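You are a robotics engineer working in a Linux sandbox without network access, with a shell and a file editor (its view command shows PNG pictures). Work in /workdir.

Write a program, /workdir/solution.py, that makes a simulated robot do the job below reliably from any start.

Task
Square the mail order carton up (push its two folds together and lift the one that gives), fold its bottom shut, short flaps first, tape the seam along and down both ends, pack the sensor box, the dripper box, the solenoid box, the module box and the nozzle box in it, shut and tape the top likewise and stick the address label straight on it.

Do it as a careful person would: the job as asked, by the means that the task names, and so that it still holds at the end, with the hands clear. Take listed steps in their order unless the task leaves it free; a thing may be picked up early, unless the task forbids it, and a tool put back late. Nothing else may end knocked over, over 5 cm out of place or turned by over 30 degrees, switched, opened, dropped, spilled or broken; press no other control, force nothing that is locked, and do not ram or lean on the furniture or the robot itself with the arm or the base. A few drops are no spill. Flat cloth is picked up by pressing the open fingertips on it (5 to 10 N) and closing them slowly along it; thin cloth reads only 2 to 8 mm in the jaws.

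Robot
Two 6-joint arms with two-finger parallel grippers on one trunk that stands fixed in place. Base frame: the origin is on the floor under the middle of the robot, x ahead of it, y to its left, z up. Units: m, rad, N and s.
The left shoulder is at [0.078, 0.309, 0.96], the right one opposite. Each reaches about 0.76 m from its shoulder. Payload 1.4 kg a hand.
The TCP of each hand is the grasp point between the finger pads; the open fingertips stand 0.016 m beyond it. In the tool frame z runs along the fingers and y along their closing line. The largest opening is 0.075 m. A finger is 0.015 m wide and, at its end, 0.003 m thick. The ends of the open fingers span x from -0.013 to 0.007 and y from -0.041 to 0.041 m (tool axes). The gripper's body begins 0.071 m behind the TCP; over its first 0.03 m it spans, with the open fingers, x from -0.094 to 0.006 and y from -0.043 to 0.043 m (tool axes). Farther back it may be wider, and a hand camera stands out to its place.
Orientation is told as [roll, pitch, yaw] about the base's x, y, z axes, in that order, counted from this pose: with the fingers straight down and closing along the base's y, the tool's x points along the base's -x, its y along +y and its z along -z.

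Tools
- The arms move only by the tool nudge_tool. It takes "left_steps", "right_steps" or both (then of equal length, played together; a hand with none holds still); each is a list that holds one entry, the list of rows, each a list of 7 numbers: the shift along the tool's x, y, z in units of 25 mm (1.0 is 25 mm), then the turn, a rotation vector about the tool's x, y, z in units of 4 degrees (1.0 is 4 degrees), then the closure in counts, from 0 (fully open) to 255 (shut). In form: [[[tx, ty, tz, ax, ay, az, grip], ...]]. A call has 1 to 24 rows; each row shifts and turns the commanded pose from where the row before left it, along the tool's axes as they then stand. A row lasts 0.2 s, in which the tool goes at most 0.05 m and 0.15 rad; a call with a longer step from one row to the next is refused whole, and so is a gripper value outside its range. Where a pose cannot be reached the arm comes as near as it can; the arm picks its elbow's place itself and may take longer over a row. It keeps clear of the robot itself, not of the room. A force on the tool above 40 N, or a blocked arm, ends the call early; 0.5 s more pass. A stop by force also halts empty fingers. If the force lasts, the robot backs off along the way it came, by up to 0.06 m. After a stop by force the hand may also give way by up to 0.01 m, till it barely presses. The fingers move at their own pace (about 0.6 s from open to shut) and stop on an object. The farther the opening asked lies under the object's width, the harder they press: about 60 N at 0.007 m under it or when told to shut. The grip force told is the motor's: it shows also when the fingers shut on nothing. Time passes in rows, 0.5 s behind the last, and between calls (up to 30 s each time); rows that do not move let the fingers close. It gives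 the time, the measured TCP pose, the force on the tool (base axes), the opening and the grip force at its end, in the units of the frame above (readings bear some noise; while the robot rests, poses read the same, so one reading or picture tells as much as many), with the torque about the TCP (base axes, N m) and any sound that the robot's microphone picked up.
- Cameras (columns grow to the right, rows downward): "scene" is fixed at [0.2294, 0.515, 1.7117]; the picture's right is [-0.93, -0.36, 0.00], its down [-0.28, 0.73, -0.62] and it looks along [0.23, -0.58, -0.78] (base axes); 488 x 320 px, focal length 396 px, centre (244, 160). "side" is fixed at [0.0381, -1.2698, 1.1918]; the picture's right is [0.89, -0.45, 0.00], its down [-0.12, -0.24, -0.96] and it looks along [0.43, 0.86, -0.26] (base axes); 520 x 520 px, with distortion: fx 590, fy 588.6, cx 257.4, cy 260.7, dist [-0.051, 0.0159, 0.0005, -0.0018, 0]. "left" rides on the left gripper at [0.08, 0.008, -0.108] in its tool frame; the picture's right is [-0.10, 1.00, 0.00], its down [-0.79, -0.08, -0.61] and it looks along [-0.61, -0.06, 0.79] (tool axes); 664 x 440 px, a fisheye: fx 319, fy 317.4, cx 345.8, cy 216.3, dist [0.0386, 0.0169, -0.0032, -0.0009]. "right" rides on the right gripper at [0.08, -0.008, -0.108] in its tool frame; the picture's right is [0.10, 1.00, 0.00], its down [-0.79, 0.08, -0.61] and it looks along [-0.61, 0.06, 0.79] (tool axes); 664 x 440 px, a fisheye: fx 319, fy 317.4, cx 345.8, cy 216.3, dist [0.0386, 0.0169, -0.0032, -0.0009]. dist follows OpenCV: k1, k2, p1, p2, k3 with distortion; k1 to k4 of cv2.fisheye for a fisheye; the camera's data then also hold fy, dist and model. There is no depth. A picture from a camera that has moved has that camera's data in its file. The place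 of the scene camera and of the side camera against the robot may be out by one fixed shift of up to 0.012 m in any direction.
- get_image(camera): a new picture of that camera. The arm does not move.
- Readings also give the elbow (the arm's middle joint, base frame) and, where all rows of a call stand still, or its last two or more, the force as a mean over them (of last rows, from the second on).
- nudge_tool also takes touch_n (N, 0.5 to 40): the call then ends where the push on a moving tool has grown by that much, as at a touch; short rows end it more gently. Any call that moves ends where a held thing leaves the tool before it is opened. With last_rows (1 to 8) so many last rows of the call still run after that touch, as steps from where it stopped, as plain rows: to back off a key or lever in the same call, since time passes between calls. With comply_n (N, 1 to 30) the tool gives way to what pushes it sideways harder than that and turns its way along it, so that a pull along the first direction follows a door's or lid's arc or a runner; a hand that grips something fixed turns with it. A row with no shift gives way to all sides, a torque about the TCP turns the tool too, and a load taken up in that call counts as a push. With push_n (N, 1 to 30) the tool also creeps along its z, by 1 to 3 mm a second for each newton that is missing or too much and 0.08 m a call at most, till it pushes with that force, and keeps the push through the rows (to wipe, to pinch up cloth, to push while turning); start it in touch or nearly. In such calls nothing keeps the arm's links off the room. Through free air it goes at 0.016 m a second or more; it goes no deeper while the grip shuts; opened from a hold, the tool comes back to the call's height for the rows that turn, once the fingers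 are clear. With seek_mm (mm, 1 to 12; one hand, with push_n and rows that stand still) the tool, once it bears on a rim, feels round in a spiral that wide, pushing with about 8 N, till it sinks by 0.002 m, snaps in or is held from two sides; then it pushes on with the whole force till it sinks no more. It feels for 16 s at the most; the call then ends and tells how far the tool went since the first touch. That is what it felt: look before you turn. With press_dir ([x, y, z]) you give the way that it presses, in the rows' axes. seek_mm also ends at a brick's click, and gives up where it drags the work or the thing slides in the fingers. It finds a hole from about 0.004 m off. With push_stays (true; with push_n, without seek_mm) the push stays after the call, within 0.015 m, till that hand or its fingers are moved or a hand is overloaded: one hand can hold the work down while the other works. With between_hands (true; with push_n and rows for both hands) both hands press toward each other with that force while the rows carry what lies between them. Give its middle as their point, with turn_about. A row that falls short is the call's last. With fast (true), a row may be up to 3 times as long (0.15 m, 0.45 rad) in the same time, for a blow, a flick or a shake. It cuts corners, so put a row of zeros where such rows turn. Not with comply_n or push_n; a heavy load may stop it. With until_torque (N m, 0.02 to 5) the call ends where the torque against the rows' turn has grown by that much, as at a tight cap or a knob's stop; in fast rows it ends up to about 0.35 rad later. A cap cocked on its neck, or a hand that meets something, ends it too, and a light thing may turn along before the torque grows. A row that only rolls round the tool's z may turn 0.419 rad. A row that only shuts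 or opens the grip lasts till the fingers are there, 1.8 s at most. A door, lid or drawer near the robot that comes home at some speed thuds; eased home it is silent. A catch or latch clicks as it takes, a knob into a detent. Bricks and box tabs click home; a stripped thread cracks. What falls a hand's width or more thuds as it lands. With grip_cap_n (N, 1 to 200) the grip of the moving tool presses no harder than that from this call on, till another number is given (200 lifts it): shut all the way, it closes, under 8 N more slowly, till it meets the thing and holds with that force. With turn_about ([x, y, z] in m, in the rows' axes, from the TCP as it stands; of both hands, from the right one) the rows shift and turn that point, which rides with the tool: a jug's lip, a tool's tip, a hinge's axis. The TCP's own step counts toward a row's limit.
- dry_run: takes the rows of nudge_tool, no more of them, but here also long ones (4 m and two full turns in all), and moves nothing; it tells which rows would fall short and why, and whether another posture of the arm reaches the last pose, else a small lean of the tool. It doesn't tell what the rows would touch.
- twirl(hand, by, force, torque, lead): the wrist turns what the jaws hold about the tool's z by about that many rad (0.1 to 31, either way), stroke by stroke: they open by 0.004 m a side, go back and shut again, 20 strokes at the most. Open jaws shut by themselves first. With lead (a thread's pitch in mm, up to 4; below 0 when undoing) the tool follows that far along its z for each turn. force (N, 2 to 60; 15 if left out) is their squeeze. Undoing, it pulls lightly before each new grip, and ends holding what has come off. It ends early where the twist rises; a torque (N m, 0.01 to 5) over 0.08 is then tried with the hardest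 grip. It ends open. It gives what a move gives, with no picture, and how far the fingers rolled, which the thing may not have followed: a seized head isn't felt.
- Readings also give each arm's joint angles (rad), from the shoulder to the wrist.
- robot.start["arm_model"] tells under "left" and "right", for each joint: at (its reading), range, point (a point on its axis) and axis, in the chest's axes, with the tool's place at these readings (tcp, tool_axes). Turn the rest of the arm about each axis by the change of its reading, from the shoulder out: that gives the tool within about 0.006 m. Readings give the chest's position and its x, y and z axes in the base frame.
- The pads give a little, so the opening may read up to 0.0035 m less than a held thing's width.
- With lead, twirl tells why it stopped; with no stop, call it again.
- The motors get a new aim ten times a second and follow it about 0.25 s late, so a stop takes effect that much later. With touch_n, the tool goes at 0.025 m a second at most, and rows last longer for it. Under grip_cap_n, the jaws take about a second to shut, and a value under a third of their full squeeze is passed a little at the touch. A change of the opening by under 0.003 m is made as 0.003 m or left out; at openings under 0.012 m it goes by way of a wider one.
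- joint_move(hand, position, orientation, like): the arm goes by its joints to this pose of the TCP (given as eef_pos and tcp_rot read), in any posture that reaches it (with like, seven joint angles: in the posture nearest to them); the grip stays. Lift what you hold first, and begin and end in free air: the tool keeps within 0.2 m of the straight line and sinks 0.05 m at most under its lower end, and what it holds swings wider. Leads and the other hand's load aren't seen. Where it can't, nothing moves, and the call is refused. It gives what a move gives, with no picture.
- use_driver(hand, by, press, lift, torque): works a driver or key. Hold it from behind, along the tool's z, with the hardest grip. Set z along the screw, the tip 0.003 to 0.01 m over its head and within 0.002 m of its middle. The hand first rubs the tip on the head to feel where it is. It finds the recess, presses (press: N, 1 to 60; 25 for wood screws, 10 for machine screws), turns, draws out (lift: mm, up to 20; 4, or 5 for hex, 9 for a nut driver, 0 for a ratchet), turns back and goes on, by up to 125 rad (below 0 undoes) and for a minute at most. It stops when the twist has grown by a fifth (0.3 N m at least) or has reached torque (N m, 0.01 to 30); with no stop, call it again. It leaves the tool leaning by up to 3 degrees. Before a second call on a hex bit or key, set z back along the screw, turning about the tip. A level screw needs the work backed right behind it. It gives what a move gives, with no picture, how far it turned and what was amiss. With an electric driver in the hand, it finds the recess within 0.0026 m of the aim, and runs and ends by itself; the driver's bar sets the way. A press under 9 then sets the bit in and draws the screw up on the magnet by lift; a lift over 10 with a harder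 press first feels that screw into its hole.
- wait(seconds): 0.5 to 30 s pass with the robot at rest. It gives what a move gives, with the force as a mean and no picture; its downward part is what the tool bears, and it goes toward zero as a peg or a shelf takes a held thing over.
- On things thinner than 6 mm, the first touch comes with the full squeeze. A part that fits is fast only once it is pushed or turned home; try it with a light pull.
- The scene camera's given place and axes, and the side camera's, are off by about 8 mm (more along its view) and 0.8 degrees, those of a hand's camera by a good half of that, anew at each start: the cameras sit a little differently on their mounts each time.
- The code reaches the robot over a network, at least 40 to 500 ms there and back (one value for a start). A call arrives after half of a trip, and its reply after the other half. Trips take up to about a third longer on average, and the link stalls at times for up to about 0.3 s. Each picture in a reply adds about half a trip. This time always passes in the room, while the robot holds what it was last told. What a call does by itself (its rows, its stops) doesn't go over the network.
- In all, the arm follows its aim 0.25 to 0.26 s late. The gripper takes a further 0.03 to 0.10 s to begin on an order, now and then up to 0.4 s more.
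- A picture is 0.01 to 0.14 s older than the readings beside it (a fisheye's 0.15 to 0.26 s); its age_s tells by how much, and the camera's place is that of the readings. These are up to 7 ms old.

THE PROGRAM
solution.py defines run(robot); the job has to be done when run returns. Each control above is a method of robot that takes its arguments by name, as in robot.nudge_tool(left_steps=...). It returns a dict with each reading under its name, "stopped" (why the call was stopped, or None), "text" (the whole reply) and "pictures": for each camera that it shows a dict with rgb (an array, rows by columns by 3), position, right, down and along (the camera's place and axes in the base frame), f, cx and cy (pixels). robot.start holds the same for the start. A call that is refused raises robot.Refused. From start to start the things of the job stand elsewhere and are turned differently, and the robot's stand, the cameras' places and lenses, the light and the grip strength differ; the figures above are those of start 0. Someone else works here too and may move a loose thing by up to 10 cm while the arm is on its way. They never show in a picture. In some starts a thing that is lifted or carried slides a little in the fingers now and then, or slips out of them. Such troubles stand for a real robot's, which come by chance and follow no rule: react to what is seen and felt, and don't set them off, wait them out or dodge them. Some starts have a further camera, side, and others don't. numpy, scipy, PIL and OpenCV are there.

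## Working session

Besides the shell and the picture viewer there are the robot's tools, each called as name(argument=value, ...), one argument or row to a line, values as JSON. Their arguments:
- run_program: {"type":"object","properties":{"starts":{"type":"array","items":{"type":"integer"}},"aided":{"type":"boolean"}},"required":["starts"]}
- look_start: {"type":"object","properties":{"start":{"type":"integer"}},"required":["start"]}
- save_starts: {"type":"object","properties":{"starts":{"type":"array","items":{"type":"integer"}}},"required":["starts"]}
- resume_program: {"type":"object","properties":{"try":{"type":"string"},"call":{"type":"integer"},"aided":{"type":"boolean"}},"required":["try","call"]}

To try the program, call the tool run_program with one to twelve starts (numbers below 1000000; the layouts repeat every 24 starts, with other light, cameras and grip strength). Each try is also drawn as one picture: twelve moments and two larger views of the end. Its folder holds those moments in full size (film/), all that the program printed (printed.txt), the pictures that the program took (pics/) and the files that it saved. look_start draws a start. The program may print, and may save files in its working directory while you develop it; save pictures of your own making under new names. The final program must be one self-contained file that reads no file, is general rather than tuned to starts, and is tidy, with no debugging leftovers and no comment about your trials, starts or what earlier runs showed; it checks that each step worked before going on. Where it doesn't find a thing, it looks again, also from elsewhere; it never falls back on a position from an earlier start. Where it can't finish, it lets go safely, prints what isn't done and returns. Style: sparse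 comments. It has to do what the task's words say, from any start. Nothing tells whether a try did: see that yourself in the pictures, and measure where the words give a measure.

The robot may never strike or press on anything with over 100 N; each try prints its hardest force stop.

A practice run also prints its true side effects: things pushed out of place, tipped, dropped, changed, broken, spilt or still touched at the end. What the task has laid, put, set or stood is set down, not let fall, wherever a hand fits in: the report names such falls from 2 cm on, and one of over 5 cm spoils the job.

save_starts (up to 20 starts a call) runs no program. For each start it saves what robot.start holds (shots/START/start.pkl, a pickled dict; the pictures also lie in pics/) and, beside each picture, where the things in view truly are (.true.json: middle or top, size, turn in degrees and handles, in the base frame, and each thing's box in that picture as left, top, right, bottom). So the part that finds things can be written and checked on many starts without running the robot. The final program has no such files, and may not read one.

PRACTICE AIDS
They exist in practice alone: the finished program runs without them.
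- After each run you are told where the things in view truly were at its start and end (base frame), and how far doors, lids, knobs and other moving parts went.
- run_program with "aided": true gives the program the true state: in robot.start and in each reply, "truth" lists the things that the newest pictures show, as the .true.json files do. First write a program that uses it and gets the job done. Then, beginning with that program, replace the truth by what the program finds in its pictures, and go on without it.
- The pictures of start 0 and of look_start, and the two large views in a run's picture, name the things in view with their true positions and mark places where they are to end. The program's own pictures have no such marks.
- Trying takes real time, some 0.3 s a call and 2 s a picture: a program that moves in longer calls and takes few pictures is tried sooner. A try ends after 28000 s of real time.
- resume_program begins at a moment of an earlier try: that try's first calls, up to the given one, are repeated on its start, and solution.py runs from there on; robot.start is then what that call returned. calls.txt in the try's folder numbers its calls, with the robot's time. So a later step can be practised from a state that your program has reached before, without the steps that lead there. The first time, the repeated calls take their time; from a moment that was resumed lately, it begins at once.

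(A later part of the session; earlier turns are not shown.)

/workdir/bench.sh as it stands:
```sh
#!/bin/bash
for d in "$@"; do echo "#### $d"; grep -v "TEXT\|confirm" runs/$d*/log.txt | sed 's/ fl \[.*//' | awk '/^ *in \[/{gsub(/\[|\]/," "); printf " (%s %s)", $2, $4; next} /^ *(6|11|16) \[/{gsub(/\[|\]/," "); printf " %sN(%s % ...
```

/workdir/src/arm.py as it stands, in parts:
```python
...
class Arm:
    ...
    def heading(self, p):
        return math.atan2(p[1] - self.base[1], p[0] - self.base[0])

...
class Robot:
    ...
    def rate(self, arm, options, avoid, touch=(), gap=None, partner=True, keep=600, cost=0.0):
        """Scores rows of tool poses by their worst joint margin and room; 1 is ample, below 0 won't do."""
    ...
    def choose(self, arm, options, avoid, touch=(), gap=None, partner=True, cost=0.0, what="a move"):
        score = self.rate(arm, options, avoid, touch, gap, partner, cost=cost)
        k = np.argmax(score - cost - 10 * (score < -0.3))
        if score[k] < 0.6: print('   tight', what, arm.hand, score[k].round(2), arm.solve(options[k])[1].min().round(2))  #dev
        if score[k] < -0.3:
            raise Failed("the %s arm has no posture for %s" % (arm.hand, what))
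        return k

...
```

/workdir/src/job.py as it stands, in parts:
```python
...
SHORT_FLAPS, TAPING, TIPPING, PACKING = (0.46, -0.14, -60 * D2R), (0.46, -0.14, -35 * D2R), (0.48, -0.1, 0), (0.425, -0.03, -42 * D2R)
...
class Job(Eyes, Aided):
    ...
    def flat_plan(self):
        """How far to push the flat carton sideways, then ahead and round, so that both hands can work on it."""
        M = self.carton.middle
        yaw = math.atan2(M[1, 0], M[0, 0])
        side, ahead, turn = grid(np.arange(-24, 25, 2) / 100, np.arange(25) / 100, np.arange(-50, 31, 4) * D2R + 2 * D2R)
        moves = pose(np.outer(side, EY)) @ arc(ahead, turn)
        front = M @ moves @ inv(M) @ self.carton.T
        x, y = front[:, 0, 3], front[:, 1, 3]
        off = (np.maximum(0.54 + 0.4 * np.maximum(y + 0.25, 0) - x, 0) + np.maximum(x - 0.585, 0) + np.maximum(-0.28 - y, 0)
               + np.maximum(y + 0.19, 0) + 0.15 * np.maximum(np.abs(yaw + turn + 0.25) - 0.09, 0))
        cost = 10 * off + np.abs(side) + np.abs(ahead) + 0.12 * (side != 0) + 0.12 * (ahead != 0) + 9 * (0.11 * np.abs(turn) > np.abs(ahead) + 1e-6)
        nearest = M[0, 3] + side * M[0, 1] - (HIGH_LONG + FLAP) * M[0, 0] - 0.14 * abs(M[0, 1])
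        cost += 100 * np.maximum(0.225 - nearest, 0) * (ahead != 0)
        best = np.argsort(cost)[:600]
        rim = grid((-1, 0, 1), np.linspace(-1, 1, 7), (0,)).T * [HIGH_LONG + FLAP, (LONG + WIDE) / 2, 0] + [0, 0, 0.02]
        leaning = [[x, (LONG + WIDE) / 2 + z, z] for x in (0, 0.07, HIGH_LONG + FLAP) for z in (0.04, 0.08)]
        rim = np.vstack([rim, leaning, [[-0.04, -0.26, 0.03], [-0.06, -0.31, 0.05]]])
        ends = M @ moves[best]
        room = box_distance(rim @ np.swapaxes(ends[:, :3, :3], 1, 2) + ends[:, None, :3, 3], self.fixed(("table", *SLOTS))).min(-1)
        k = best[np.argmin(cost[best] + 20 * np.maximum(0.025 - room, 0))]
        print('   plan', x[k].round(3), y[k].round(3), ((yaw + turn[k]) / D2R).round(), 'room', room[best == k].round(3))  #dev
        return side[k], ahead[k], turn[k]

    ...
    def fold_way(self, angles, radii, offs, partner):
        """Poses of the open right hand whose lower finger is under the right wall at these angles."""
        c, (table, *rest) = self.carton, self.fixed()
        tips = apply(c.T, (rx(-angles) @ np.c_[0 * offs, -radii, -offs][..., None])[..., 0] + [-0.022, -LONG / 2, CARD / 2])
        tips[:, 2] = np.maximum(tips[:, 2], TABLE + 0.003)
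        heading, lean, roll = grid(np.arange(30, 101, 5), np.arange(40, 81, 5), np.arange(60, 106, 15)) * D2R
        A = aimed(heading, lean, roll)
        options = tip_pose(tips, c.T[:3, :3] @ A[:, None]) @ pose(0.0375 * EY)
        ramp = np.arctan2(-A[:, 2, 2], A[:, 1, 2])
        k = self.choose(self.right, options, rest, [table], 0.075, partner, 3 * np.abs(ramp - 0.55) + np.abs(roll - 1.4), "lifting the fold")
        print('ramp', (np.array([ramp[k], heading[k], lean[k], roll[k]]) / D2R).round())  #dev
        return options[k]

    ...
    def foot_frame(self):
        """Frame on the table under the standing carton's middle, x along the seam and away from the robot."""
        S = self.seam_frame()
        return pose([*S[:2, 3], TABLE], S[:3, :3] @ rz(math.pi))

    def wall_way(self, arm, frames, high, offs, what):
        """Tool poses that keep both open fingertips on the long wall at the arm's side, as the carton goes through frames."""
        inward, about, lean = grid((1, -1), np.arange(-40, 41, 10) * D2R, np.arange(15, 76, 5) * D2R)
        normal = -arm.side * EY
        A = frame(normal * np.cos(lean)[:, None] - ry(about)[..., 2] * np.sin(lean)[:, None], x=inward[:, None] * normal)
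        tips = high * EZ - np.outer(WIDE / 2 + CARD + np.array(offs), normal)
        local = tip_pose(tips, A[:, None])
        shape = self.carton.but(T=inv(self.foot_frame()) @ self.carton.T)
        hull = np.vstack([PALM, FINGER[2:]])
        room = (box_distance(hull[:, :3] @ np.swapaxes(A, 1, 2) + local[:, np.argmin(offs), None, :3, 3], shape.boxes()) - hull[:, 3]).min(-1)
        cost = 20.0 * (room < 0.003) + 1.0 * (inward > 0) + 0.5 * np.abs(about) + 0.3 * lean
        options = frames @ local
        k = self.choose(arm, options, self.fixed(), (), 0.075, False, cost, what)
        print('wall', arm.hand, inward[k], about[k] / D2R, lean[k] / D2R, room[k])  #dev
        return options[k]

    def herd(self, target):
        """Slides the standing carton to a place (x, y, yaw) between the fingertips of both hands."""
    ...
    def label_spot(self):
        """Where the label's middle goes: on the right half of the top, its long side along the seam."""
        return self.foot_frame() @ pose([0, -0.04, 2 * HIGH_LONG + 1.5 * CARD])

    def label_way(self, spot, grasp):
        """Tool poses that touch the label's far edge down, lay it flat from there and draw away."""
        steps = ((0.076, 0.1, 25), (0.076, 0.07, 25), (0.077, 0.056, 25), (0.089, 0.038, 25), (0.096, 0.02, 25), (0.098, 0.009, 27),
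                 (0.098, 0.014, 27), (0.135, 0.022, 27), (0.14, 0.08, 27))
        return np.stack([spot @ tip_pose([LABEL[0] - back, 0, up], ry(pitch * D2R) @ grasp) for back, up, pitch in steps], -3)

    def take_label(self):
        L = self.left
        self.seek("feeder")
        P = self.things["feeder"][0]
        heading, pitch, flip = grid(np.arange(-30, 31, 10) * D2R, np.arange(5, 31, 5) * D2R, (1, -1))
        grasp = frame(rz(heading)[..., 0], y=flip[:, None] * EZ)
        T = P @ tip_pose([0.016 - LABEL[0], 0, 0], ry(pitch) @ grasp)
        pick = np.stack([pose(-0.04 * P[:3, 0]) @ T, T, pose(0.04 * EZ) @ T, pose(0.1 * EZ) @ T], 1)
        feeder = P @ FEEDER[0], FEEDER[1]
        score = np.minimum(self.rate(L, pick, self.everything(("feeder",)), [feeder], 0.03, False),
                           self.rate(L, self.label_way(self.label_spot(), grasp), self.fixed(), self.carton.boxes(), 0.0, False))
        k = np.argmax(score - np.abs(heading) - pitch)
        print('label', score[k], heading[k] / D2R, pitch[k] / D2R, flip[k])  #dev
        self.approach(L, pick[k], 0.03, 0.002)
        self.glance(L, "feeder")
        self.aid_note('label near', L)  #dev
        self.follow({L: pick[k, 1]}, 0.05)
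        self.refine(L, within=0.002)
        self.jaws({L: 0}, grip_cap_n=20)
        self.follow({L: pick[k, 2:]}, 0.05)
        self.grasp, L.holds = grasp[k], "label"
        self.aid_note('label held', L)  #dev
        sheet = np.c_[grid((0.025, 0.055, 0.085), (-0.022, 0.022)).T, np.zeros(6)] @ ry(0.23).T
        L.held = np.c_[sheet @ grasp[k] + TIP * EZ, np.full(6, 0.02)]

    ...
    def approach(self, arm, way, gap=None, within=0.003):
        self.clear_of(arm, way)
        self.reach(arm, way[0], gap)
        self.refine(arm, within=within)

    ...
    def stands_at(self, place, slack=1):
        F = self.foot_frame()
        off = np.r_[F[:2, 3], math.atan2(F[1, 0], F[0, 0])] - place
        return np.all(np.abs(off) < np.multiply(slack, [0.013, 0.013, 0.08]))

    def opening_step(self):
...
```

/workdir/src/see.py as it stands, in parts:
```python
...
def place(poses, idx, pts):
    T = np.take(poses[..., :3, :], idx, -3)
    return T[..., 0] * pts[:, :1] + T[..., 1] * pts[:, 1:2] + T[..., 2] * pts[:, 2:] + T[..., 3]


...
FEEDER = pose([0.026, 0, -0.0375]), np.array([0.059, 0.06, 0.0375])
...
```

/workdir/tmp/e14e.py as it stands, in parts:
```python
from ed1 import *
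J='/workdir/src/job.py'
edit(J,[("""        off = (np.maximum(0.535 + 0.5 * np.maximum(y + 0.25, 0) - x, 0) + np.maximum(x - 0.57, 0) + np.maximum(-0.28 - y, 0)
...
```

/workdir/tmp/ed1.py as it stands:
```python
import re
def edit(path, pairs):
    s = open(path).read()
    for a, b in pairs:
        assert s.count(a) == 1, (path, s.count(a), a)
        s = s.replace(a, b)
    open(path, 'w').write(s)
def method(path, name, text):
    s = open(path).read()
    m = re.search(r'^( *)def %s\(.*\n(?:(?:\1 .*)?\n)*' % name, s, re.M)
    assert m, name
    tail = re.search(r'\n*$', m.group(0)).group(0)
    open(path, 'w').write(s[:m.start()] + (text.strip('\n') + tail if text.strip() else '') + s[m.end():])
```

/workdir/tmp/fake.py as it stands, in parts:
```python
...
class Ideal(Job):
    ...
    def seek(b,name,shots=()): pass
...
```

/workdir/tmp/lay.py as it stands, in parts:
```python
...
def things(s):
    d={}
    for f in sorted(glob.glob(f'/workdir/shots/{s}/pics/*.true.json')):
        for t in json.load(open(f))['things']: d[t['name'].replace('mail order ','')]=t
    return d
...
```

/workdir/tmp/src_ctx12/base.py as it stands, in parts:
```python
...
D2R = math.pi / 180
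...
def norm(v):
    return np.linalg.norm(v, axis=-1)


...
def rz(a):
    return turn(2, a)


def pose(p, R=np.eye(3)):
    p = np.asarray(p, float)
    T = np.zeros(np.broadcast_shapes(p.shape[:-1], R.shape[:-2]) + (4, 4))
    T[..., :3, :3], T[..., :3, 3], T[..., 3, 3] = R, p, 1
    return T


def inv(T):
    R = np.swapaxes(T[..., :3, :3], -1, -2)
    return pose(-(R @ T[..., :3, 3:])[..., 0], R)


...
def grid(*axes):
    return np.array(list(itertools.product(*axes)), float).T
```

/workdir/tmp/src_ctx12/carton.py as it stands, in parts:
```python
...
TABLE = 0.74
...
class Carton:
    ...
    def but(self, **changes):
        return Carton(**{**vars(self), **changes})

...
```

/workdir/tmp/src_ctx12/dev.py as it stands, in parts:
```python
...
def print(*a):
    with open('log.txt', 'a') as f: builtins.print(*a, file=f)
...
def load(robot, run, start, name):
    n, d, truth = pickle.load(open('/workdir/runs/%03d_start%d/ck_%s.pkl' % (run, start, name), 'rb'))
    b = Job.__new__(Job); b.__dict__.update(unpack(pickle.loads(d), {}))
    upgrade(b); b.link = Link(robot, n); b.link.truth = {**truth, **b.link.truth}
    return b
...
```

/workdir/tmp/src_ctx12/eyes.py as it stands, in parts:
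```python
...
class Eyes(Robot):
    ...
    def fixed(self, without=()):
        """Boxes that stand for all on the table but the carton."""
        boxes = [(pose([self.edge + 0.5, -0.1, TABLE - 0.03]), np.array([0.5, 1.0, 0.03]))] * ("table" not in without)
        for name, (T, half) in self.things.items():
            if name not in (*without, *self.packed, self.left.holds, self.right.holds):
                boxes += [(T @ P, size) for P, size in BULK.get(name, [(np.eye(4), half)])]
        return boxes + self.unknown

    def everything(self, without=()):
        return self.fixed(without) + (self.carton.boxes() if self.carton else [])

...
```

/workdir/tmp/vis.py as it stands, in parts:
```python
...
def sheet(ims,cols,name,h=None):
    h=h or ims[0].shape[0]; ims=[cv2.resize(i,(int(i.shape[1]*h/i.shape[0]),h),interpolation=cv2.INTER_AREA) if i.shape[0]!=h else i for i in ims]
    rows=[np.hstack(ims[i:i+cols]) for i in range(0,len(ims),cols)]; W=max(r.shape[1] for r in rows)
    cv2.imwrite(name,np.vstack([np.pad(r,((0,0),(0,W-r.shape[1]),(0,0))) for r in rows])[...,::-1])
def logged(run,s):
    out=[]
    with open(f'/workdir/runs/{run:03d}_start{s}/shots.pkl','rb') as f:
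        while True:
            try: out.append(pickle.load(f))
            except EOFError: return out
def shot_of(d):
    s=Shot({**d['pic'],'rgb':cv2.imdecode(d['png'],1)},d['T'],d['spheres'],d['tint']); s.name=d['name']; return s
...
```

```bash
cd /workdir && cat > tmp/e14f.py <<'E'
from ed1 import *
J='/workdir/src/job.py'
edit('/workdir/src/arm.py',[("k = np.argmax(score - cost - 10 * (score < -0.3))","k = np.argmax(score + 2 * np.minimum(score - 0.1, 0) - cost - 10 * (score < -0.3))")])
edit(J,[("3 * np.abs(ramp - 0.55)","2 * np.abs(ramp - 0.55)"),("np.arange(40, 81, 5), np.arange(60, 106, 15)","np.arange(45, 81, 5), np.arange(60, 106, 15)"),
("np.maximum(x - 0.585, 0)","np.maximum(x - 0.595, 0)"),("np.maximum(y + 0.19, 0) + 0.15","np.maximum(y + 0.165, 0) + 0.15"),
("[[-0.04, -0.26, 0.03], [-0.06, -0.31, 0.05]]","[[-0.03, -0.27, 0.03], [-0.03, -0.3, 0.05], [-0.07, -0.31, 0.05]]"),
("""    def take_label(self):
        L = self.left
        self.seek("feeder")
        P = self.things["feeder"][0]
""","""    def label_pick(self, place):
        \"\"\"The worth, poses and grasp of the left hand's best way to the label, if the carton stands at this place.\"\"\"
        L, P = self.left, self.things["feeder"][0]
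        shift = pose([*place[:2], TABLE], rz(place[2])) @ inv(self.foot_frame())
        boxes = self.carton.but(T=shift @ self.carton.T).boxes()
"""),
("pick = np.stack([pose(-0.04 * P[:3, 0]) @ T, T,","pick = np.stack([T @ pose([0, 0, -0.04]), T,"),
("""        feeder = P @ FEEDER[0], FEEDER[1]
        score = np.minimum(self.rate(L, pick, self.everything(("feeder",)), [feeder], 0.03, False),
                           self.rate(L, self.label_way(self.label_spot(), grasp), self.fixed(), self.carton.boxes(), 0.0, False))
        k = np.argmax(score - np.abs(heading) - pitch)
        print('label', score[k], heading[k] / D2R, pitch[k] / D2R, flip[k])  #dev
        self.approach(L, pick[k], 0.03, 0.002)
""","""        score = np.minimum(self.rate(L, pick, self.fixed(("feeder",)) + boxes, [(P @ FEEDER[0], FEEDER[1])], 0.03, False),
                           self.rate(L, self.label_way(shift @ self.label_spot(), grasp), self.fixed(), boxes, 0.0, False))
        k = np.argmax(score - np.abs(heading) - pitch)
        print('label', np.round(place, 2), score[k].round(2), heading[k] / D2R, pitch[k] / D2R, flip[k])  #dev
        return score[k], pick[k], grasp[k]

    def take_label(self):
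        L = self.left
        self.seek("feeder")
        worth, pick, grasp = self.label_pick(self.carton_place())
        if worth < 0.2:
            places = grid((0.42, 0.46), (-0.14, -0.18, -0.22), np.array([-35, -15]) * D2R).T
            self.herd(max(places, key=lambda place: min(self.label_pick(place)[0], 0.6) - norm(place - TAPING)))
            worth, pick, grasp = self.label_pick(self.carton_place())
        self.approach(L, pick, 0.03, 0.002)
"""),
("pick[k, 1]","pick[1]"),("pick[k, 2:]","pick[2:]"),("self.grasp, L.holds = grasp[k], \"label\"","self.grasp, L.holds = grasp, \"label\""),("sheet @ grasp[k] +","sheet @ grasp +"),
("""        F = self.foot_frame()
        off = np.r_[F[:2, 3], math.atan2(F[1, 0], F[0, 0])] - place
        return np.all(np.abs(off) < np.multiply(slack, [0.013, 0.013, 0.08]))
""","""        return np.all(np.abs(self.carton_place() - place) < np.multiply(slack, [0.013, 0.013, 0.08]))
"""),
("""    def wall_way(self""","""    def carton_place(self):
        F = self.foot_frame()
        return np.r_[F[:2, 3], math.atan2(F[1, 0], F[0, 0])]

    def wall_way(self""")])
E
cd tmp && python3 e14f.py && cd .. && ./mk.sh exp24.py && (python3 tmp/fake.py 0 3 22 > tmp/f1.txt 2>&1 & python3 tmp/fake.py 1 4 23 > tmp/f2.txt 2>&1; wait); cat tmp/f1.txt tmp/f2.txt | cut -c1-150 | paste -sd' ' | sed 's/ \([0-9]\+\)    END/\n\1 END/g'; for s in 0 1 3 4 22 23; do echo "$s $(grep -c '== push the flat' tmp/fk$s/log.txt) $(grep ' plan ' tmp/fk$s/log.txt | tail -1) $(grep 'tight\|^ramp' tmp/fk$s/log.txt | tr -s ' \n' ' ' | cut -c1-350)"; grep ^label tmp/fk$s/log.txt | cut -c7-32 | paste -sd'|'; done
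```

```text
0    END t 1248 cpu 23 taped 2 packed 5 gun 1 label 1
3 END t 1231 cpu 47 taped 2 packed 5 gun 1 label 1
22 END t 1226 cpu 73 taped 2 packed 5 gun 1 label 1
1 END t 1233 cpu 23 taped 2 packed 5 gun 1 label 1
4 END t 1241 cpu 47 taped 2 packed 5 gun 1 label 1
23 END t 1291 cpu 76 taped 2 packed 5 gun 1 label 1
0 1    plan 0.593 -0.204 -16.0 room [0.011]  tight lifting the fold right 0.27 0.57 ramp [49. 60. 45. 60.] ramp [38.791 38.353 38.791 41.656 50.642 53.845] tight reaching into the carton left 0.17 
[ 0.46 -0.14 -0.61] 1.0 0.
1 2    plan 0.562 -0.25 -15.0 room [0.011] ramp [47. 70. 45. 60.] ramp [38.353 41.206 38.353 40.073 47.905 50.642] tight reaching into the carton left 0.17 
[ 0.46 -0.14 -0.61] 0.73 -
3 1    plan 0.577 -0.25 -12.0 room [0.011] ramp [49. 60. 45. 60.] ramp [38.353 41.206 38.353 40.073 47.905 50.642] tight reaching into the carton left 0.17 
[ 0.46 -0.14 -0.61] 1.0 -2
4 1    plan 0.596 -0.247 -22.0 room [0.01]  tight lifting the fold right 0.37 0.32 ramp [ 43. 30. 65. 105.] ramp [38.353 41.206 38.353 40.073 53.275 50.642] tight reaching into the carton left 0.17 
[ 0.46 -0.14 -0.61] 1.0 -2
22 1    plan 0.597 -0.278 -21.0 room [0.008]  tight lifting the fold right 0.29 0.53 ramp [51. 55. 45. 60.] ramp [38.353 41.206 38.353 40.073 47.905 50.642] tight reaching into the carton left 0.17 
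[ 0.46 -0.14 -0.61] -0.32 |[ 0.42 -0.14 -0.61] 0.02 -|[ 0.42 -0.14 -0.26] -0.32 |[ 0.42 -0.18 -0.61] 0.27 -|[ 0.42 -0.18 -0.26] 0.27 -|[ 0.42 -0.22 -0.61] 0.27 -|[ 0.42 -0.22 -0.26] 0.27 -|[ 0.46 -0.14 -0.61] -0.32 |[ 0.46 -0.14 -0.26] -0.78 |[ 0.46 -0.18 -0.61] 0.27 -|[ 0.46 -0.18 -0.26] 0.24 -|[ 0.46 -0.22 -0.61] 0.27 -|[ 0.46 -0.22 -0.26] 0.27 -|[ 0.46 -0.18 -0.61] 0.27 -
23 2    plan 0.554 -0.235 -14.0 room [0.026]  tight holding the lower layer left 0.51 0.15 ramp [38. 65. 55. 60.] ramp [38.353 41.206 38.353 40.073 47.905 50.642] tight reaching into the carton left 0.17 
[ 0.46 -0.14 -0.61] -0.09 |[ 0.42 -0.14 -0.61] 0.79 -|[ 0.42 -0.14 -0.26] -0.09 |[ 0.42 -0.18 -0.61] 1.0 -2|[ 0.42 -0.18 -0.26] 0.78 -|[ 0.42 -0.22 -0.61] 1.0 -2|[ 0.42 -0.22 -0.26] 0.78 -|[ 0.46 -0.14 -0.61] -0.09 |[ 0.46 -0.14 -0.26] -0.09 |[ 0.46 -0.18 -0.61] 1.0 -2|[ 0.46 -0.18 -0.26] 1.0 -2|[ 0.46 -0.22 -0.61] 0.99 -|[ 0.46 -0.22 -0.26] 1.0 -2|[ 0.46 -0.18 -0.61] 1.0 -2
```

```bash
cd /workdir; grep -n "== tape the bottom" runs/066_start16/log.txt runs/066_start21/log.txt; awk '/== tape the bottom/{f=1} f' runs/066_start16/log.txt | grep -v TEXT | head -44 | cut -c1-190; echo; awk '/== fold the long/{f=1} f' runs/066_start21/log.txt | grep -v TEXT | head -24 | cut -c1-190
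```

```text
runs/066_start16/log.txt:114:[426 680s] == tape the bottom
runs/066_start21/log.txt:113:[406 818s] == tape the bottom
runs/066_start21/log.txt:148:[478 982s] == tape the bottom
[426 680s] == tape the bottom
  [434] glance gun [ 0.416 -0.704  0.769] | share 0.77 err 3 mm 1 deg moved 4
gun gap 0.0218
  [440] gun held  gun off [-1.  1. -0.]
  [443] see up0 0.455 -0.144 yaw -38 sh 90 fl [52 88 52 90] [0 0 0 0] | share 0.91 err 0 mm 0.2 deg sh 0 [-4  0  0  0]
hold 1.0 0.036 [-0.879  0.59  -0.162 -1.285 -0.161 -0.156]
  [447] confirm up0 0.455 -0.144 yaw -38 sh 90 fl [52 88 52 90] [0 0 0 0] | share 0.86 err 0 mm 0.4 deg sh 0 [-3  0  0  2]
      roll [-134.  -50.  -10.] (0, 0) -> [-139.    1.  -49.] [ 0.  -0.5  0. ]
      [454] heard: rip
      roll [-134.  -50.  -10.] (7, 0) -> [-132.   -2.  -49.] [ 6.5  0.  -0.5]
      [455] heard: rip
      roll [-134.  -12.  -10.] (7, 1) -> [-132.   -4.   -8.] [6.5 0.  0. ]
      roll [-132.   -2.  -10.] (5, 1) -> [-121.   -2.   11.] [ 3.  -1.  -1.5]
      [457] heard: rip
      roll [-99.  11. -10.] (1, -8) -> [-130.   29.  -24.] [ 5.  -1.5 -2. ]
Couldn't tape the bottom: the tape gun has slipped off the top
[457 733s] == look things over
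Couldn't look things over: the right arm's place is taken
[460 739s] == look things over
Couldn't look things over: the right arm's place is taken
[462 742s] == look things over
Couldn't look things over: the right arm's place is taken
[463 742s] == look things over
Couldn't look things over: the right arm's place is taken
Gave up trying to look things over
[464 744s] == lay the tape gun down
      [465] heard: snap
  [473] seek gun [ 0.429 -0.702  0.769] | share 0.83 err 4 mm 1 deg
[473 760s] == put the tape gun back
move gun [ 0.509 -0.467] 10.480299737754263 tilt 29.999999999999996 askew [0. 0. 0.] 2.0 2.0
  [479] glance gun [ 0.429 -0.702  0.769] | share 0.78 err 7 mm 1 deg moved 4
gun gap 0.0218
  [484] gun held  gun off [ 6.  1. -2.]
  [491] seek gun [ 0.509 -0.468  0.769] | share 0.82 err 1 mm 1 deg
[492 790s] == draw back
[492 790s] == draw back
[493 795s] == draw back
[493 795s] == draw back
Not done: shutting and taping the bottom, packing the module box, packing the nozzle box, packing the sensor box, packing the dripper box, packing the solenoid box, shutting and taping the t
END t 795 cpu 34 taped 0 packed 0 gun 1 label 0

[388 784s] == fold the long bottom flaps
  [394] confirm up0 0.463 -0.137 yaw -35 sh 89 fl [32 87 35 92] [0 0 0 0] | share 0.87 err 1 mm 0.2 deg sh 0 [2 0 1 1]
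  [400] held up0 0.461 -0.138 yaw -35 sh 90 fl [90 91 90 92] [0 0 0 0]
  [406] see up0 0.462 -0.138 yaw -35 sh 89 fl [53 88 53 92] [1 0 0 0] | share 0.91 err 0 mm 0.3 deg sh 0 [ 0 -1  0  1]
[406 818s] == tape the bottom
  [414] glance gun [ 0.429 -0.699  0.769] | share 0.74 err 1 mm 0 deg moved 4
gun gap 0.0219
  [420] gun held  gun off [ 1. -2. -1.]
  [423] see up0 0.462 -0.138 yaw -35 sh 89 fl [53 88 53 92] [0 0 0 1] | share 0.90 err 1 mm 0.2 deg sh 0 [-5 -1  0  1]
hold 1.0 0.035 [-0.882  0.55  -0.105 -1.351 -0.149 -0.173]
  [426] confirm up0 0.462 -0.138 yaw -35 sh 89 fl [53 88 53 92] [0 0 0 0] | share 0.71 err 2 mm 0.1 deg sh 0 [-3  1  3  3]
      roll [-134.  -50.  -10.] (0, 0) -> [-140.    1.  -50.] [ 0.  -0.5 -0.5]
      roll [-134.  -50.  -10.] (7, 0) -> [-134.    1.  -50.] [ 6.5 -1.  -1. ]
      roll [-134.  -12.  -10.] (7, 1) -> [-132.    1.  -15.] [6.5 0.  0.5]
      roll [-132.   -2.  -10.] (5, 1) -> [-110.   -4.    9.] [ 2.5 -1.  -2. ]
      roll [-99.  11. -10.] (1, -8) -> [-85.   2.  10.] [ -0.5  -1.  -10. ]
      roll [-70.  11. -10.] (1, -8) -> [-65.   3.  10.] [ 0.5 -1.5 -9.5]
      roll [-40.  11. -10.] (1, -8) -> [-39.   0.  11.] [ 0.5 -1.  -9. ]
  [438] mid tape up0 0.462 -0.138 yaw -35 sh 89 fl [90 91 90 92] [0 0 0 0] gun off [-1. -0. 10.]
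      roll [  0.  11. -20.] (1, -8) -> [10.  0. 11.] [ -0.5  -1.5 -10. ]
      roll [ 45.  11. -33.] (1, -8) -> [53. -1. 10.] [-0.5 -1.  -9. ]
      roll [ 85.  11. -45.] (1, -8) -> [ 90. -10.   9.] [ 2.  3. -6.]
hold 1.0 0.025 [-0.549  0.743 -0.349 -1.231  0.682 -0.25 ]
      roll [114.  11. -48.] (1, -6) -> [116.  -2.   9.] [ 3.   3.5 -3.5]
```

```bash
cd /workdir && python3 - <<'E'
import re,glob
for f in sorted(glob.glob('runs/06[3-6]_start*/log.txt')):
    out=[];
    for l in open(f):
        if '== tape' in l: out.append('\n'+f[5:16]+l.split('the ')[1][:3])
        m=re.match(r'\s+roll \[\s*(\S+)\.\s+(\S+)\.\s+(\S+)\.\] \((\S+), (\S+)\) -> \[\s*(\S+)\.\s+(\S+)\.\s+(\S+)\.\]',l)
        if m and f[5:8] in('066','065'):
            a,u,t,p,q,x,y,z=m.groups()
            out.append('%s%s,%s'%({'7':'w','5':'c','1':'t','0':'f','-7':'W','-5':'X'}[p],x,z))
        if 'snap' in l and 'heard' in l and out: out.append('SNAP')
        if "Couldn't tape" in l: out.append(l.strip()[-30:])
        if 'contrasts' in l: out.append(l.strip()[15:])
    if f[5:8] in('066','065'): print(' '.join(out))
E
awk '/== tape the bottom/{f=1} f' runs/066_start21/log.txt | grep -v "TEXT\|roll" | sed -n '8,50p' | cut -c1-170
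```

```text
066_start12bot f-135,-52 w-132,-51 w-132,-14 c-130,-3 c-130,5 c-90,16 t-90,17 t-74,16 t-45,18 t1,18 t50,17 t86,15 t118,14 t143,-28 f141,-21 W130,-14 W129,-26 W128,-34 W128,-40 SNAP X129,-34 f163,-53 f174,4 f159,55 [0.15 0.64 0.52 0.53] 
066_start12top f-138,-51 w-135,-51 w-135,-12 c-118,8 t-86,8 t-67,9 t-38,9 t7,10 t54,11 t91,10 t133,-34 f137,-32 W131,-25 W130,-37 W129,-44 SNAP X132,-32 f162,-37 f171,6 f159,55 [0.09 0.65 0.52 0.56]


066_start14bot f-138,-49 w-133,-49 w-132,-11 c-86,8 t-85,8 t-66,9 t-41,9 t8,11 t53,10 t93,9 t116,8 t136,-30 f137,-33 W125,-19 W124,-39 W124,-45 X125,-34 SNAP X125,-32 f162,-35 f171,4 f158,43 [0.14 0.64 0.58 0.57] 
066_start14top f-136,-57 w-133,-55 w-132,-16 c-122,3 c-85,4 t-85,6 t-67,7 t-40,6 t5,6 t54,6 t87,5 t116,4 t138,-15 f135,-33 W130,-30 W129,-43 X130,-36 SNAP X130,-33 SNAP f159,-49 f170,-0 f158,49 [0.13 0.58 0.57 0.57]

066_start15bot f-136,-48 w-134,-47 w-133,-11 c-124,11 c-91,14 t-87,15 t-67,15 t-37,16 t5,16 t52,17 t94,16 t117,15 t146,-32 f139,-19 W134,-8 W134,-22 W134,-25 W134,-38 W133,-41 SNAP X135,-37 f166,-49 f177,7 f156,61 [0.12 0.63 0.62 0.56] 
066_start15top f-141,-47 w-137,-47 w-134,-2 c-70,7 t-76,8 t-59,8 t-33,8 t13,9 t56,10 t92,9 t133,-36 f138,-29 W130,-18 W129,-32 W129,-40 W129,-49 X129,-30 X129,-27 SNAP X131,-25 f160,-26 f171,14 f156,52 [0.1  0.62 0.65 0.52]

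066_start16bot f-139,-49 w-132,-49 w-132,-8 c-121,11 t-130,-24 pe gun has slipped off the top SNAP

066_start17bot f-139,-45 w-131,-49 w-131,-8 c-124,5 c-93,9 t-80,11 t-55,11 t-28,11 t15,11 t57,10 t91,8 t120,8 t138,-21 f140,-31 W133,-23 W132,-39 W133,-46 SNAP X131,-36 f164,-53 f176,1 f157,51 [0.12 0.59 0.3  0.26] 
066_start17top f-139,-50 w-132,-50 w-131,-3 c-92,11 t-76,9 t-51,9 t-25,10 t16,9 t57,9 t86,7 t114,7 t134,-24 f135,-40 W129,-27 W128,-51 SNAP X129,-40 f162,-53 f173,6 f160,56 [0.11 0.56 0.28 0.34]


066_start19bot f-137,-48 w-134,-50 w-134,-12 c-112,10 t-82,9 t-57,9 t-30,9 t16,10 t58,10 t88,8 t118,8 t138,-35 f137,-35 W129,-24 W129,-40 SNAP X129,-31 f163,-49 f173,1 f159,50 [0.13 0.59 0.61 0.61]

066_start20bot f-138,-42 w-132,-46 w-89,10 c-30,10 t-33,12 t-32,12 t-30,11 t12,12 t60,11 t92,9 t122,7 t142,-18 f139,-26 W132,-16 W131,-35 W131,-43 X129,-32 SNAP X131,-30 f167,-45 f177,9 f160,45 [0.17 0.61 0.48 0.26]

066_start21bot f-140,-50 w-134,-50 w-132,-15 c-110,9 t-85,10 t-65,10 t-39,11 t10,11 t53,10 t90,9 t116,9 t133,-32 f135,-32 W128,-25 W128,-37 W128,-40 X129,-35 X133,-37 X135,-38 X138,-39 X136,-40 f158,-37 f169,-9 f154,41 
066_start21bot f-139,-48 w-132,-49 w-111,8 c-49,8 t-63,12 t-56,10 t-39,11 t9,11 SNAP t59,10 t97,9 left hand can't hold the flaps


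066_start23bot f-139,-50 w-133,-51 w-133,-11 c-85,10 t-88,9 t-69,10 t-41,10 t6,12 t48,12 t87,10 t115,10 t136,-20 f135,-28 W131,-24 W131,-26 W130,-38 W129,-45 SNAP X130,-32 f163,-47 f173,7 f158,57 [0.16 0.54 0.58 0.53]
  [438] mid tape up0 0.462 -0.138 yaw -35 sh 89 fl [90 91 90 92] [0 0 0 0] gun off [-1. -0. 10.]
hold 1.0 0.025 [-0.549  0.743 -0.349 -1.231  0.682 -0.25 ]
  [472] seek gun [ 0.427 -0.707  0.769] | share 1.04 err 2 mm 0 deg
  [478] see up0 0.565 -0.188 yaw -84 sh 88 fl [53 89 53 91] [1 0 0 1] | share 0.13 err 12 mm 23.6 deg sh 1 [52 13 55 14] BAD
[478 982s] == tape the bottom
  [484] glance gun [ 0.427 -0.707  0.769] | share 0.71 err 1 mm 0 deg moved 2
gun gap 0.0219
  [489] gun held  gun off [-1. -1.  3.]
  [493] see up0 0.565 -0.188 yaw -84 sh 88 fl [53 89 53 91] [0 0 0 1] | share 0.82 err 1 mm 0.3 deg sh 0 [-2  0  1  1]
hold 0.21 0.054 [-0.616  0.89  -0.562 -1.371  0.485  0.271]
  [499] confirm up0 0.565 -0.188 yaw -84 sh 88 fl [53 89 53 91] [0 0 0 0] | share 0.82 err 1 mm 0.2 deg sh 0 [1 1 1 2]
      [508] heard: rip
      [510] heard: rip
  [511] mid tape up0 0.565 -0.188 yaw -84 sh 88 fl [90 90 90 91] [0 0 0 1] gun off [-0.  1. 10.]
      [515] heard: snap
hold -0.17 -0.032 [-0.885  1.188 -0.838 -1.543 -0.55   1.315]
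Couldn't tape the bottom: the left hand can't hold the flaps
[516 1082s] == look things over
Couldn't look things over: the right arm's place is taken
[518 1086s] == look things over
Couldn't look things over: the right arm's place is taken
[519 1087s] == look things over
Couldn't look things over: the right arm's place is taken
[520 1088s] == look things over
Couldn't look things over: the right arm's place is taken
Gave up trying to look things over
[521 1089s] == lay the tape gun down
  [531] seek gun [ 0.427 -0.702  0.769] | share 0.92 err 1 mm 1 deg
[531 1110s] == put the tape gun back
move gun [ 0.59  -0.632] 15.510129991760577 tilt 50.0 askew [0. 0. 0.] 2.0 1.3966162585539141
  [536] glance gun [ 0.427 -0.702  0.769] | share 0.75 err 4 mm 1 deg moved 1
gun gap 0.0219
  [544] gun held  gun off [-7.  1.  2.]
  [552] seek gun [ 0.597 -0.627  0.769] | share 0.95 err 2 mm 0 deg
[553 1153s] == draw back
[553 1153s] == draw back
[553 1153s] == draw back
[553 1153s] == draw back
Not done: shutting and taping the bottom, packing the module box, packing the nozzle box, packing the sensor box, packing the dripper box, packing the solenoid box, shutt
END t 1153 cpu 45 taped 0 packed 0 gun 1 label 0
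```

```bash
cd /workdir && grep -n "heard" runs/066_start21/log.txt | head; for s in 12 14 15 16 17 19 20 23; do echo "$s: $(grep heard runs/066_start$s/log.txt | sed 's/ heard://; s/^ *//' | paste -sd' ' | cut -c1-260)"; done; cat tmp/sv.py; python3 - <<'E'
import pickle
f=open('/workdir/runs/066_start21/shots.pkl','rb')
while True:
    try: d=pickle.load(f)
    except EOFError: break
    if 418<d['n']<516: print(d['n'],d['name'],d['tag'],end=' | ')
E
sed -n '438,478p' runs/066_start21/calls.txt | cut -c1-110 | head -42
```

```text
159:      [508] heard: rip
162:      [510] heard: rip
166:      [515] heard: snap
12: [443] rip [446] rip [448] rip [449] rip [453] rip [454] rip, rip [455] rip [462] rip [465] rip [469] snap [812] rip [813] rip [814] rip [816] rip [817] rip [821] rip, rip [822] rip [823] rip [830] rip [832] rip [834] rip [835] rip, snap
14: [462] rip [463] rip [464] rip [466] rip [467] rip [471] rip, rip [472] rip, rip [473] rip, rip [481] rip [484] rip [485] rip [486] rip [487] rip [488] snap [882] rip [883] rip [884] rip [887] rip [888] rip [892] rip [893] rip [894] rip, rip [899] rip [902] rip
15: [402] rip [403] rip [404] rip [407] rip [408] rip [413] rip [414] rip, rip [415] rip, rip [422] rip [425] rip [426] rip [428] rip [430] snap [889] rip [890] rip, rip [893] rip [894] rip [898] rip [899] rip, rip [900] rip [904] rip [906] rip [907] rip [908] rip
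16: [454] rip [455] rip [457] rip [465] snap
17: [479] rip [480] rip [482] rip [483] rip [484] rip [485] rip [489] rip, rip [490] rip, rip [491] rip, rip [495] rip [498] rip [499] rip [501] rip, snap [868] rip [869] rip [870] rip [871] rip, rip [872] rip [873] rip [877] rip, rip [878] rip, rip [879] rip, rip
19: [518] rip [519] rip [520] rip [522] rip [523] rip [527] rip [528] rip, rip [529] rip, rip [536] rip [539] rip [540] rip [541] snap
20: [412] rip [413] rip, rip [415] rip [421] rip, rip [422] rip [423] rip, rip [427] rip [430] rip [431] rip [432] rip [433] rip [434] snap
23: [420] rip [421] rip [422] rip [424] rip [425] rip [429] rip, rip [430] rip, rip [431] rip, rip [437] rip [440] rip [443] rip [444] rip, snap
# sv.py run start n... : pictures and their classes
import sys; sys.path.insert(0,'/workdir/tmp')
from vis import *
from builtins import print
ims=[]; run=int(sys.argv[1])
for spec in sys.argv[2:]:
    s,ns=spec.split(':'); L=logged(run,int(s)); lo,hi=(list(map(int,ns.split('-')))*2)[:2] if '-' in ns else (int(ns),)*2
    for d in L:
        if lo<=d['n']<=hi:
            sh=shot_of(d); im=draw(sh,Carton(*d['carton']).boxes()) if d['carton'] else sh.rgb.copy(); cv2.putText(im,'%s:%d'%(s,d['n']),(4,22),0,0.8,(255,255,0),2); ims+=[im]+[PAL[sh.kind]]*('K' in os.environ)
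sheet(ims,int(os.environ.get('C',3)),'tmp/o.png',int(os.environ.get('H',290)))
419 right gun held | 420 scene gun held | 422 left tape the bottom | 423 scene tape the bottom | 425 left tape the bottom | 426 scene tape the bottom | 438 scene mid tape | 471 right tape the bottom | 472 scene tape the bottom | 476 right tape the bottom | 477 left tape the bottom | 478 scene tape the bottom | 483 right tape the bottom | 484 scene tape the bottom | 488 right gun held | 489 scene gun held | 492 left tape the bottom | 493 scene tape the bottom | 498 left tape the bottom | 499 scene tape the bottom | 511 scene mid tape | 438 885.4 s get_image
439 888.5 s nudge_tool
440 894.0 s nudge_tool
441 897.1 s nudge_tool
442 900.6 s nudge_tool
443 903.9 s nudge_tool
444 908.7 s nudge_tool
445 910.1 s nudge_tool
446 912.0 s nudge_tool
447 914.5 s nudge_tool
448 916.6 s nudge_tool
449 917.9 s nudge_tool
450 920.1 s nudge_tool
451 921.6 s nudge_tool
452 922.9 s nudge_tool
453 924.2 s nudge_tool
454 926.5 s nudge_tool
455 928.6 s nudge_tool
456 930.7 s nudge_tool
457 932.8 s nudge_tool
458 934.9 s nudge_tool
459 936.8 s nudge_tool
460 939.2 s nudge_tool
461 941.8 s nudge_tool
462 944.5 s nudge_tool
463 949.4 s nudge_tool
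464 955.2 s nudge_tool
465 959.3 s nudge_tool
466 960.6 s nudge_tool
467 962.6 s nudge_tool
468 964.1 s nudge_tool
469 965.8 s nudge_tool
470 968.1 s nudge_tool
471 968.5 s get_image
472 969.1 s get_image
473 975.2 s nudge_tool
474 976.9 s nudge_tool
475 982.2 s nudge_tool
476 982.5 s get_image
477 983.1 s get_image
478 983.7 s get_image
```

View /workdir/runs/066_start21/film.png

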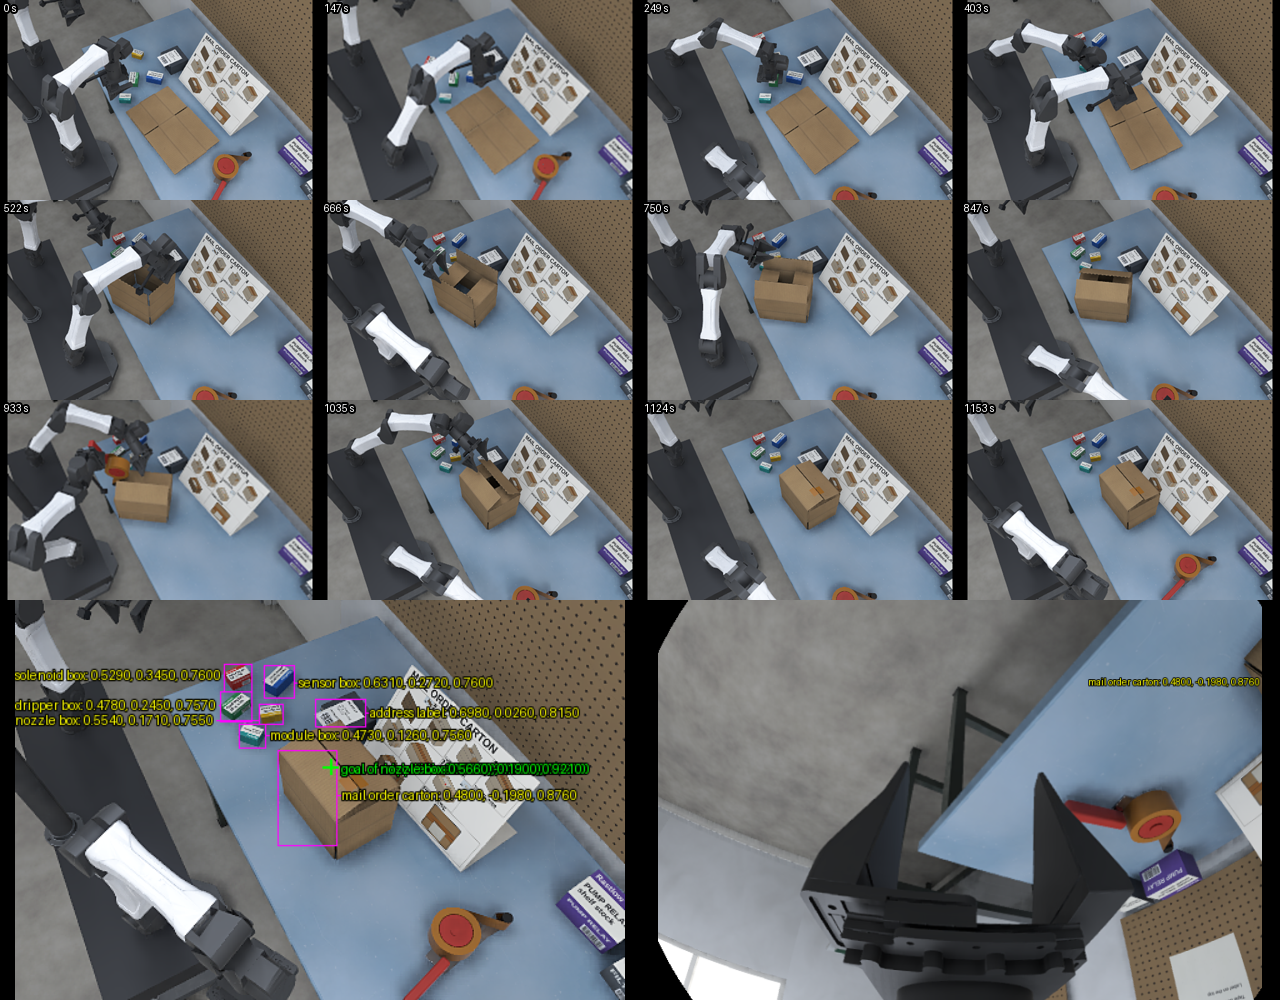

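```bash
cd /workdir && grep -h "mid tape" runs/066_start*/log.txt | sed 's/.*gun off//' | paste -sd' '; awk '/\[478 982s\]/{f=1} f' runs/066_start21/log.txt | grep "roll\|heard" | head -16; cat > tmp/v1.py <<'E'
import sys; sys.path.insert(0,'/workdir/tmp')
from vis import *
from builtins import print
ims=[]
for s,want in ((21,(419,488)),(20,None),(23,None)):
    L=logged(66,s); g=[d for d in L if d['tag']=='gun held' and d['name']=='right']
    for d in (g[1:3] if want else g[1:2]):
        im=shot_of(d).rgb.copy(); cv2.putText(im,'%d:%d'%(s,d['n']),(4,22),0,0.8,(255,255,0),2); ims.append(im)
sheet(ims,2,'tmp/o.png',420)
E
python3 tmp/v1.py
```

```text
 [ 8. -0.  8.]  [-2.  0.  5.]  [-1. -2.  1.]  [-0. -1.  1.]  [ 7. -0.  0.]  [-2.  0.  3.]  [ 1. -2.  1.]  [-0. -1. -2.]  [-1. -0.  2.]  [ 2. -2.  0.]  [-1. -0. 10.]  [-0.  1. 10.]  [1. 0. 1.]
      roll [-134.  -50.  -10.] (0, 0) -> [-139.   -0.  -48.] [ 0.  -0.5 -0.5]
      roll [-134.  -50.  -10.] (7, 0) -> [-132.   -0.  -49.] [ 6.5 -0.5 -0.5]
      roll [-134.  -12.  -10.] (7, 1) -> [-111.  -10.    8.] [ 4.5 -2.  -2.5]
      roll [-111.   -2.  -10.] (5, 1) -> [-49.  -0.   8.] [-0.5  0.  -0.5]
      [508] heard: rip
      roll [-78.  11. -10.] (1, -8) -> [-63.   6.  12.] [-0.5 -1.  -9. ]
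      roll [-59.  11. -10.] (1, -8) -> [-56.   2.  10.] [ 0.5  0.  -7.5]
      [510] heard: rip
      roll [-40.  11. -10.] (1, -8) -> [-39.   1.  11.] [ 0.5  0.  -8. ]
      roll [  0.  11. -20.] (1, -8) -> [ 9. -4. 11.] [ 0.5  1.  -7. ]
      [515] heard: snap
      roll [ 45.  11. -33.] (1, -8) -> [59. -6. 10.] [ 0.5  1.5 -7. ]
      roll [ 85.  11. -45.] (1, -8) -> [97. -4.  9.] [ 0.5  1.  -7. ]
```

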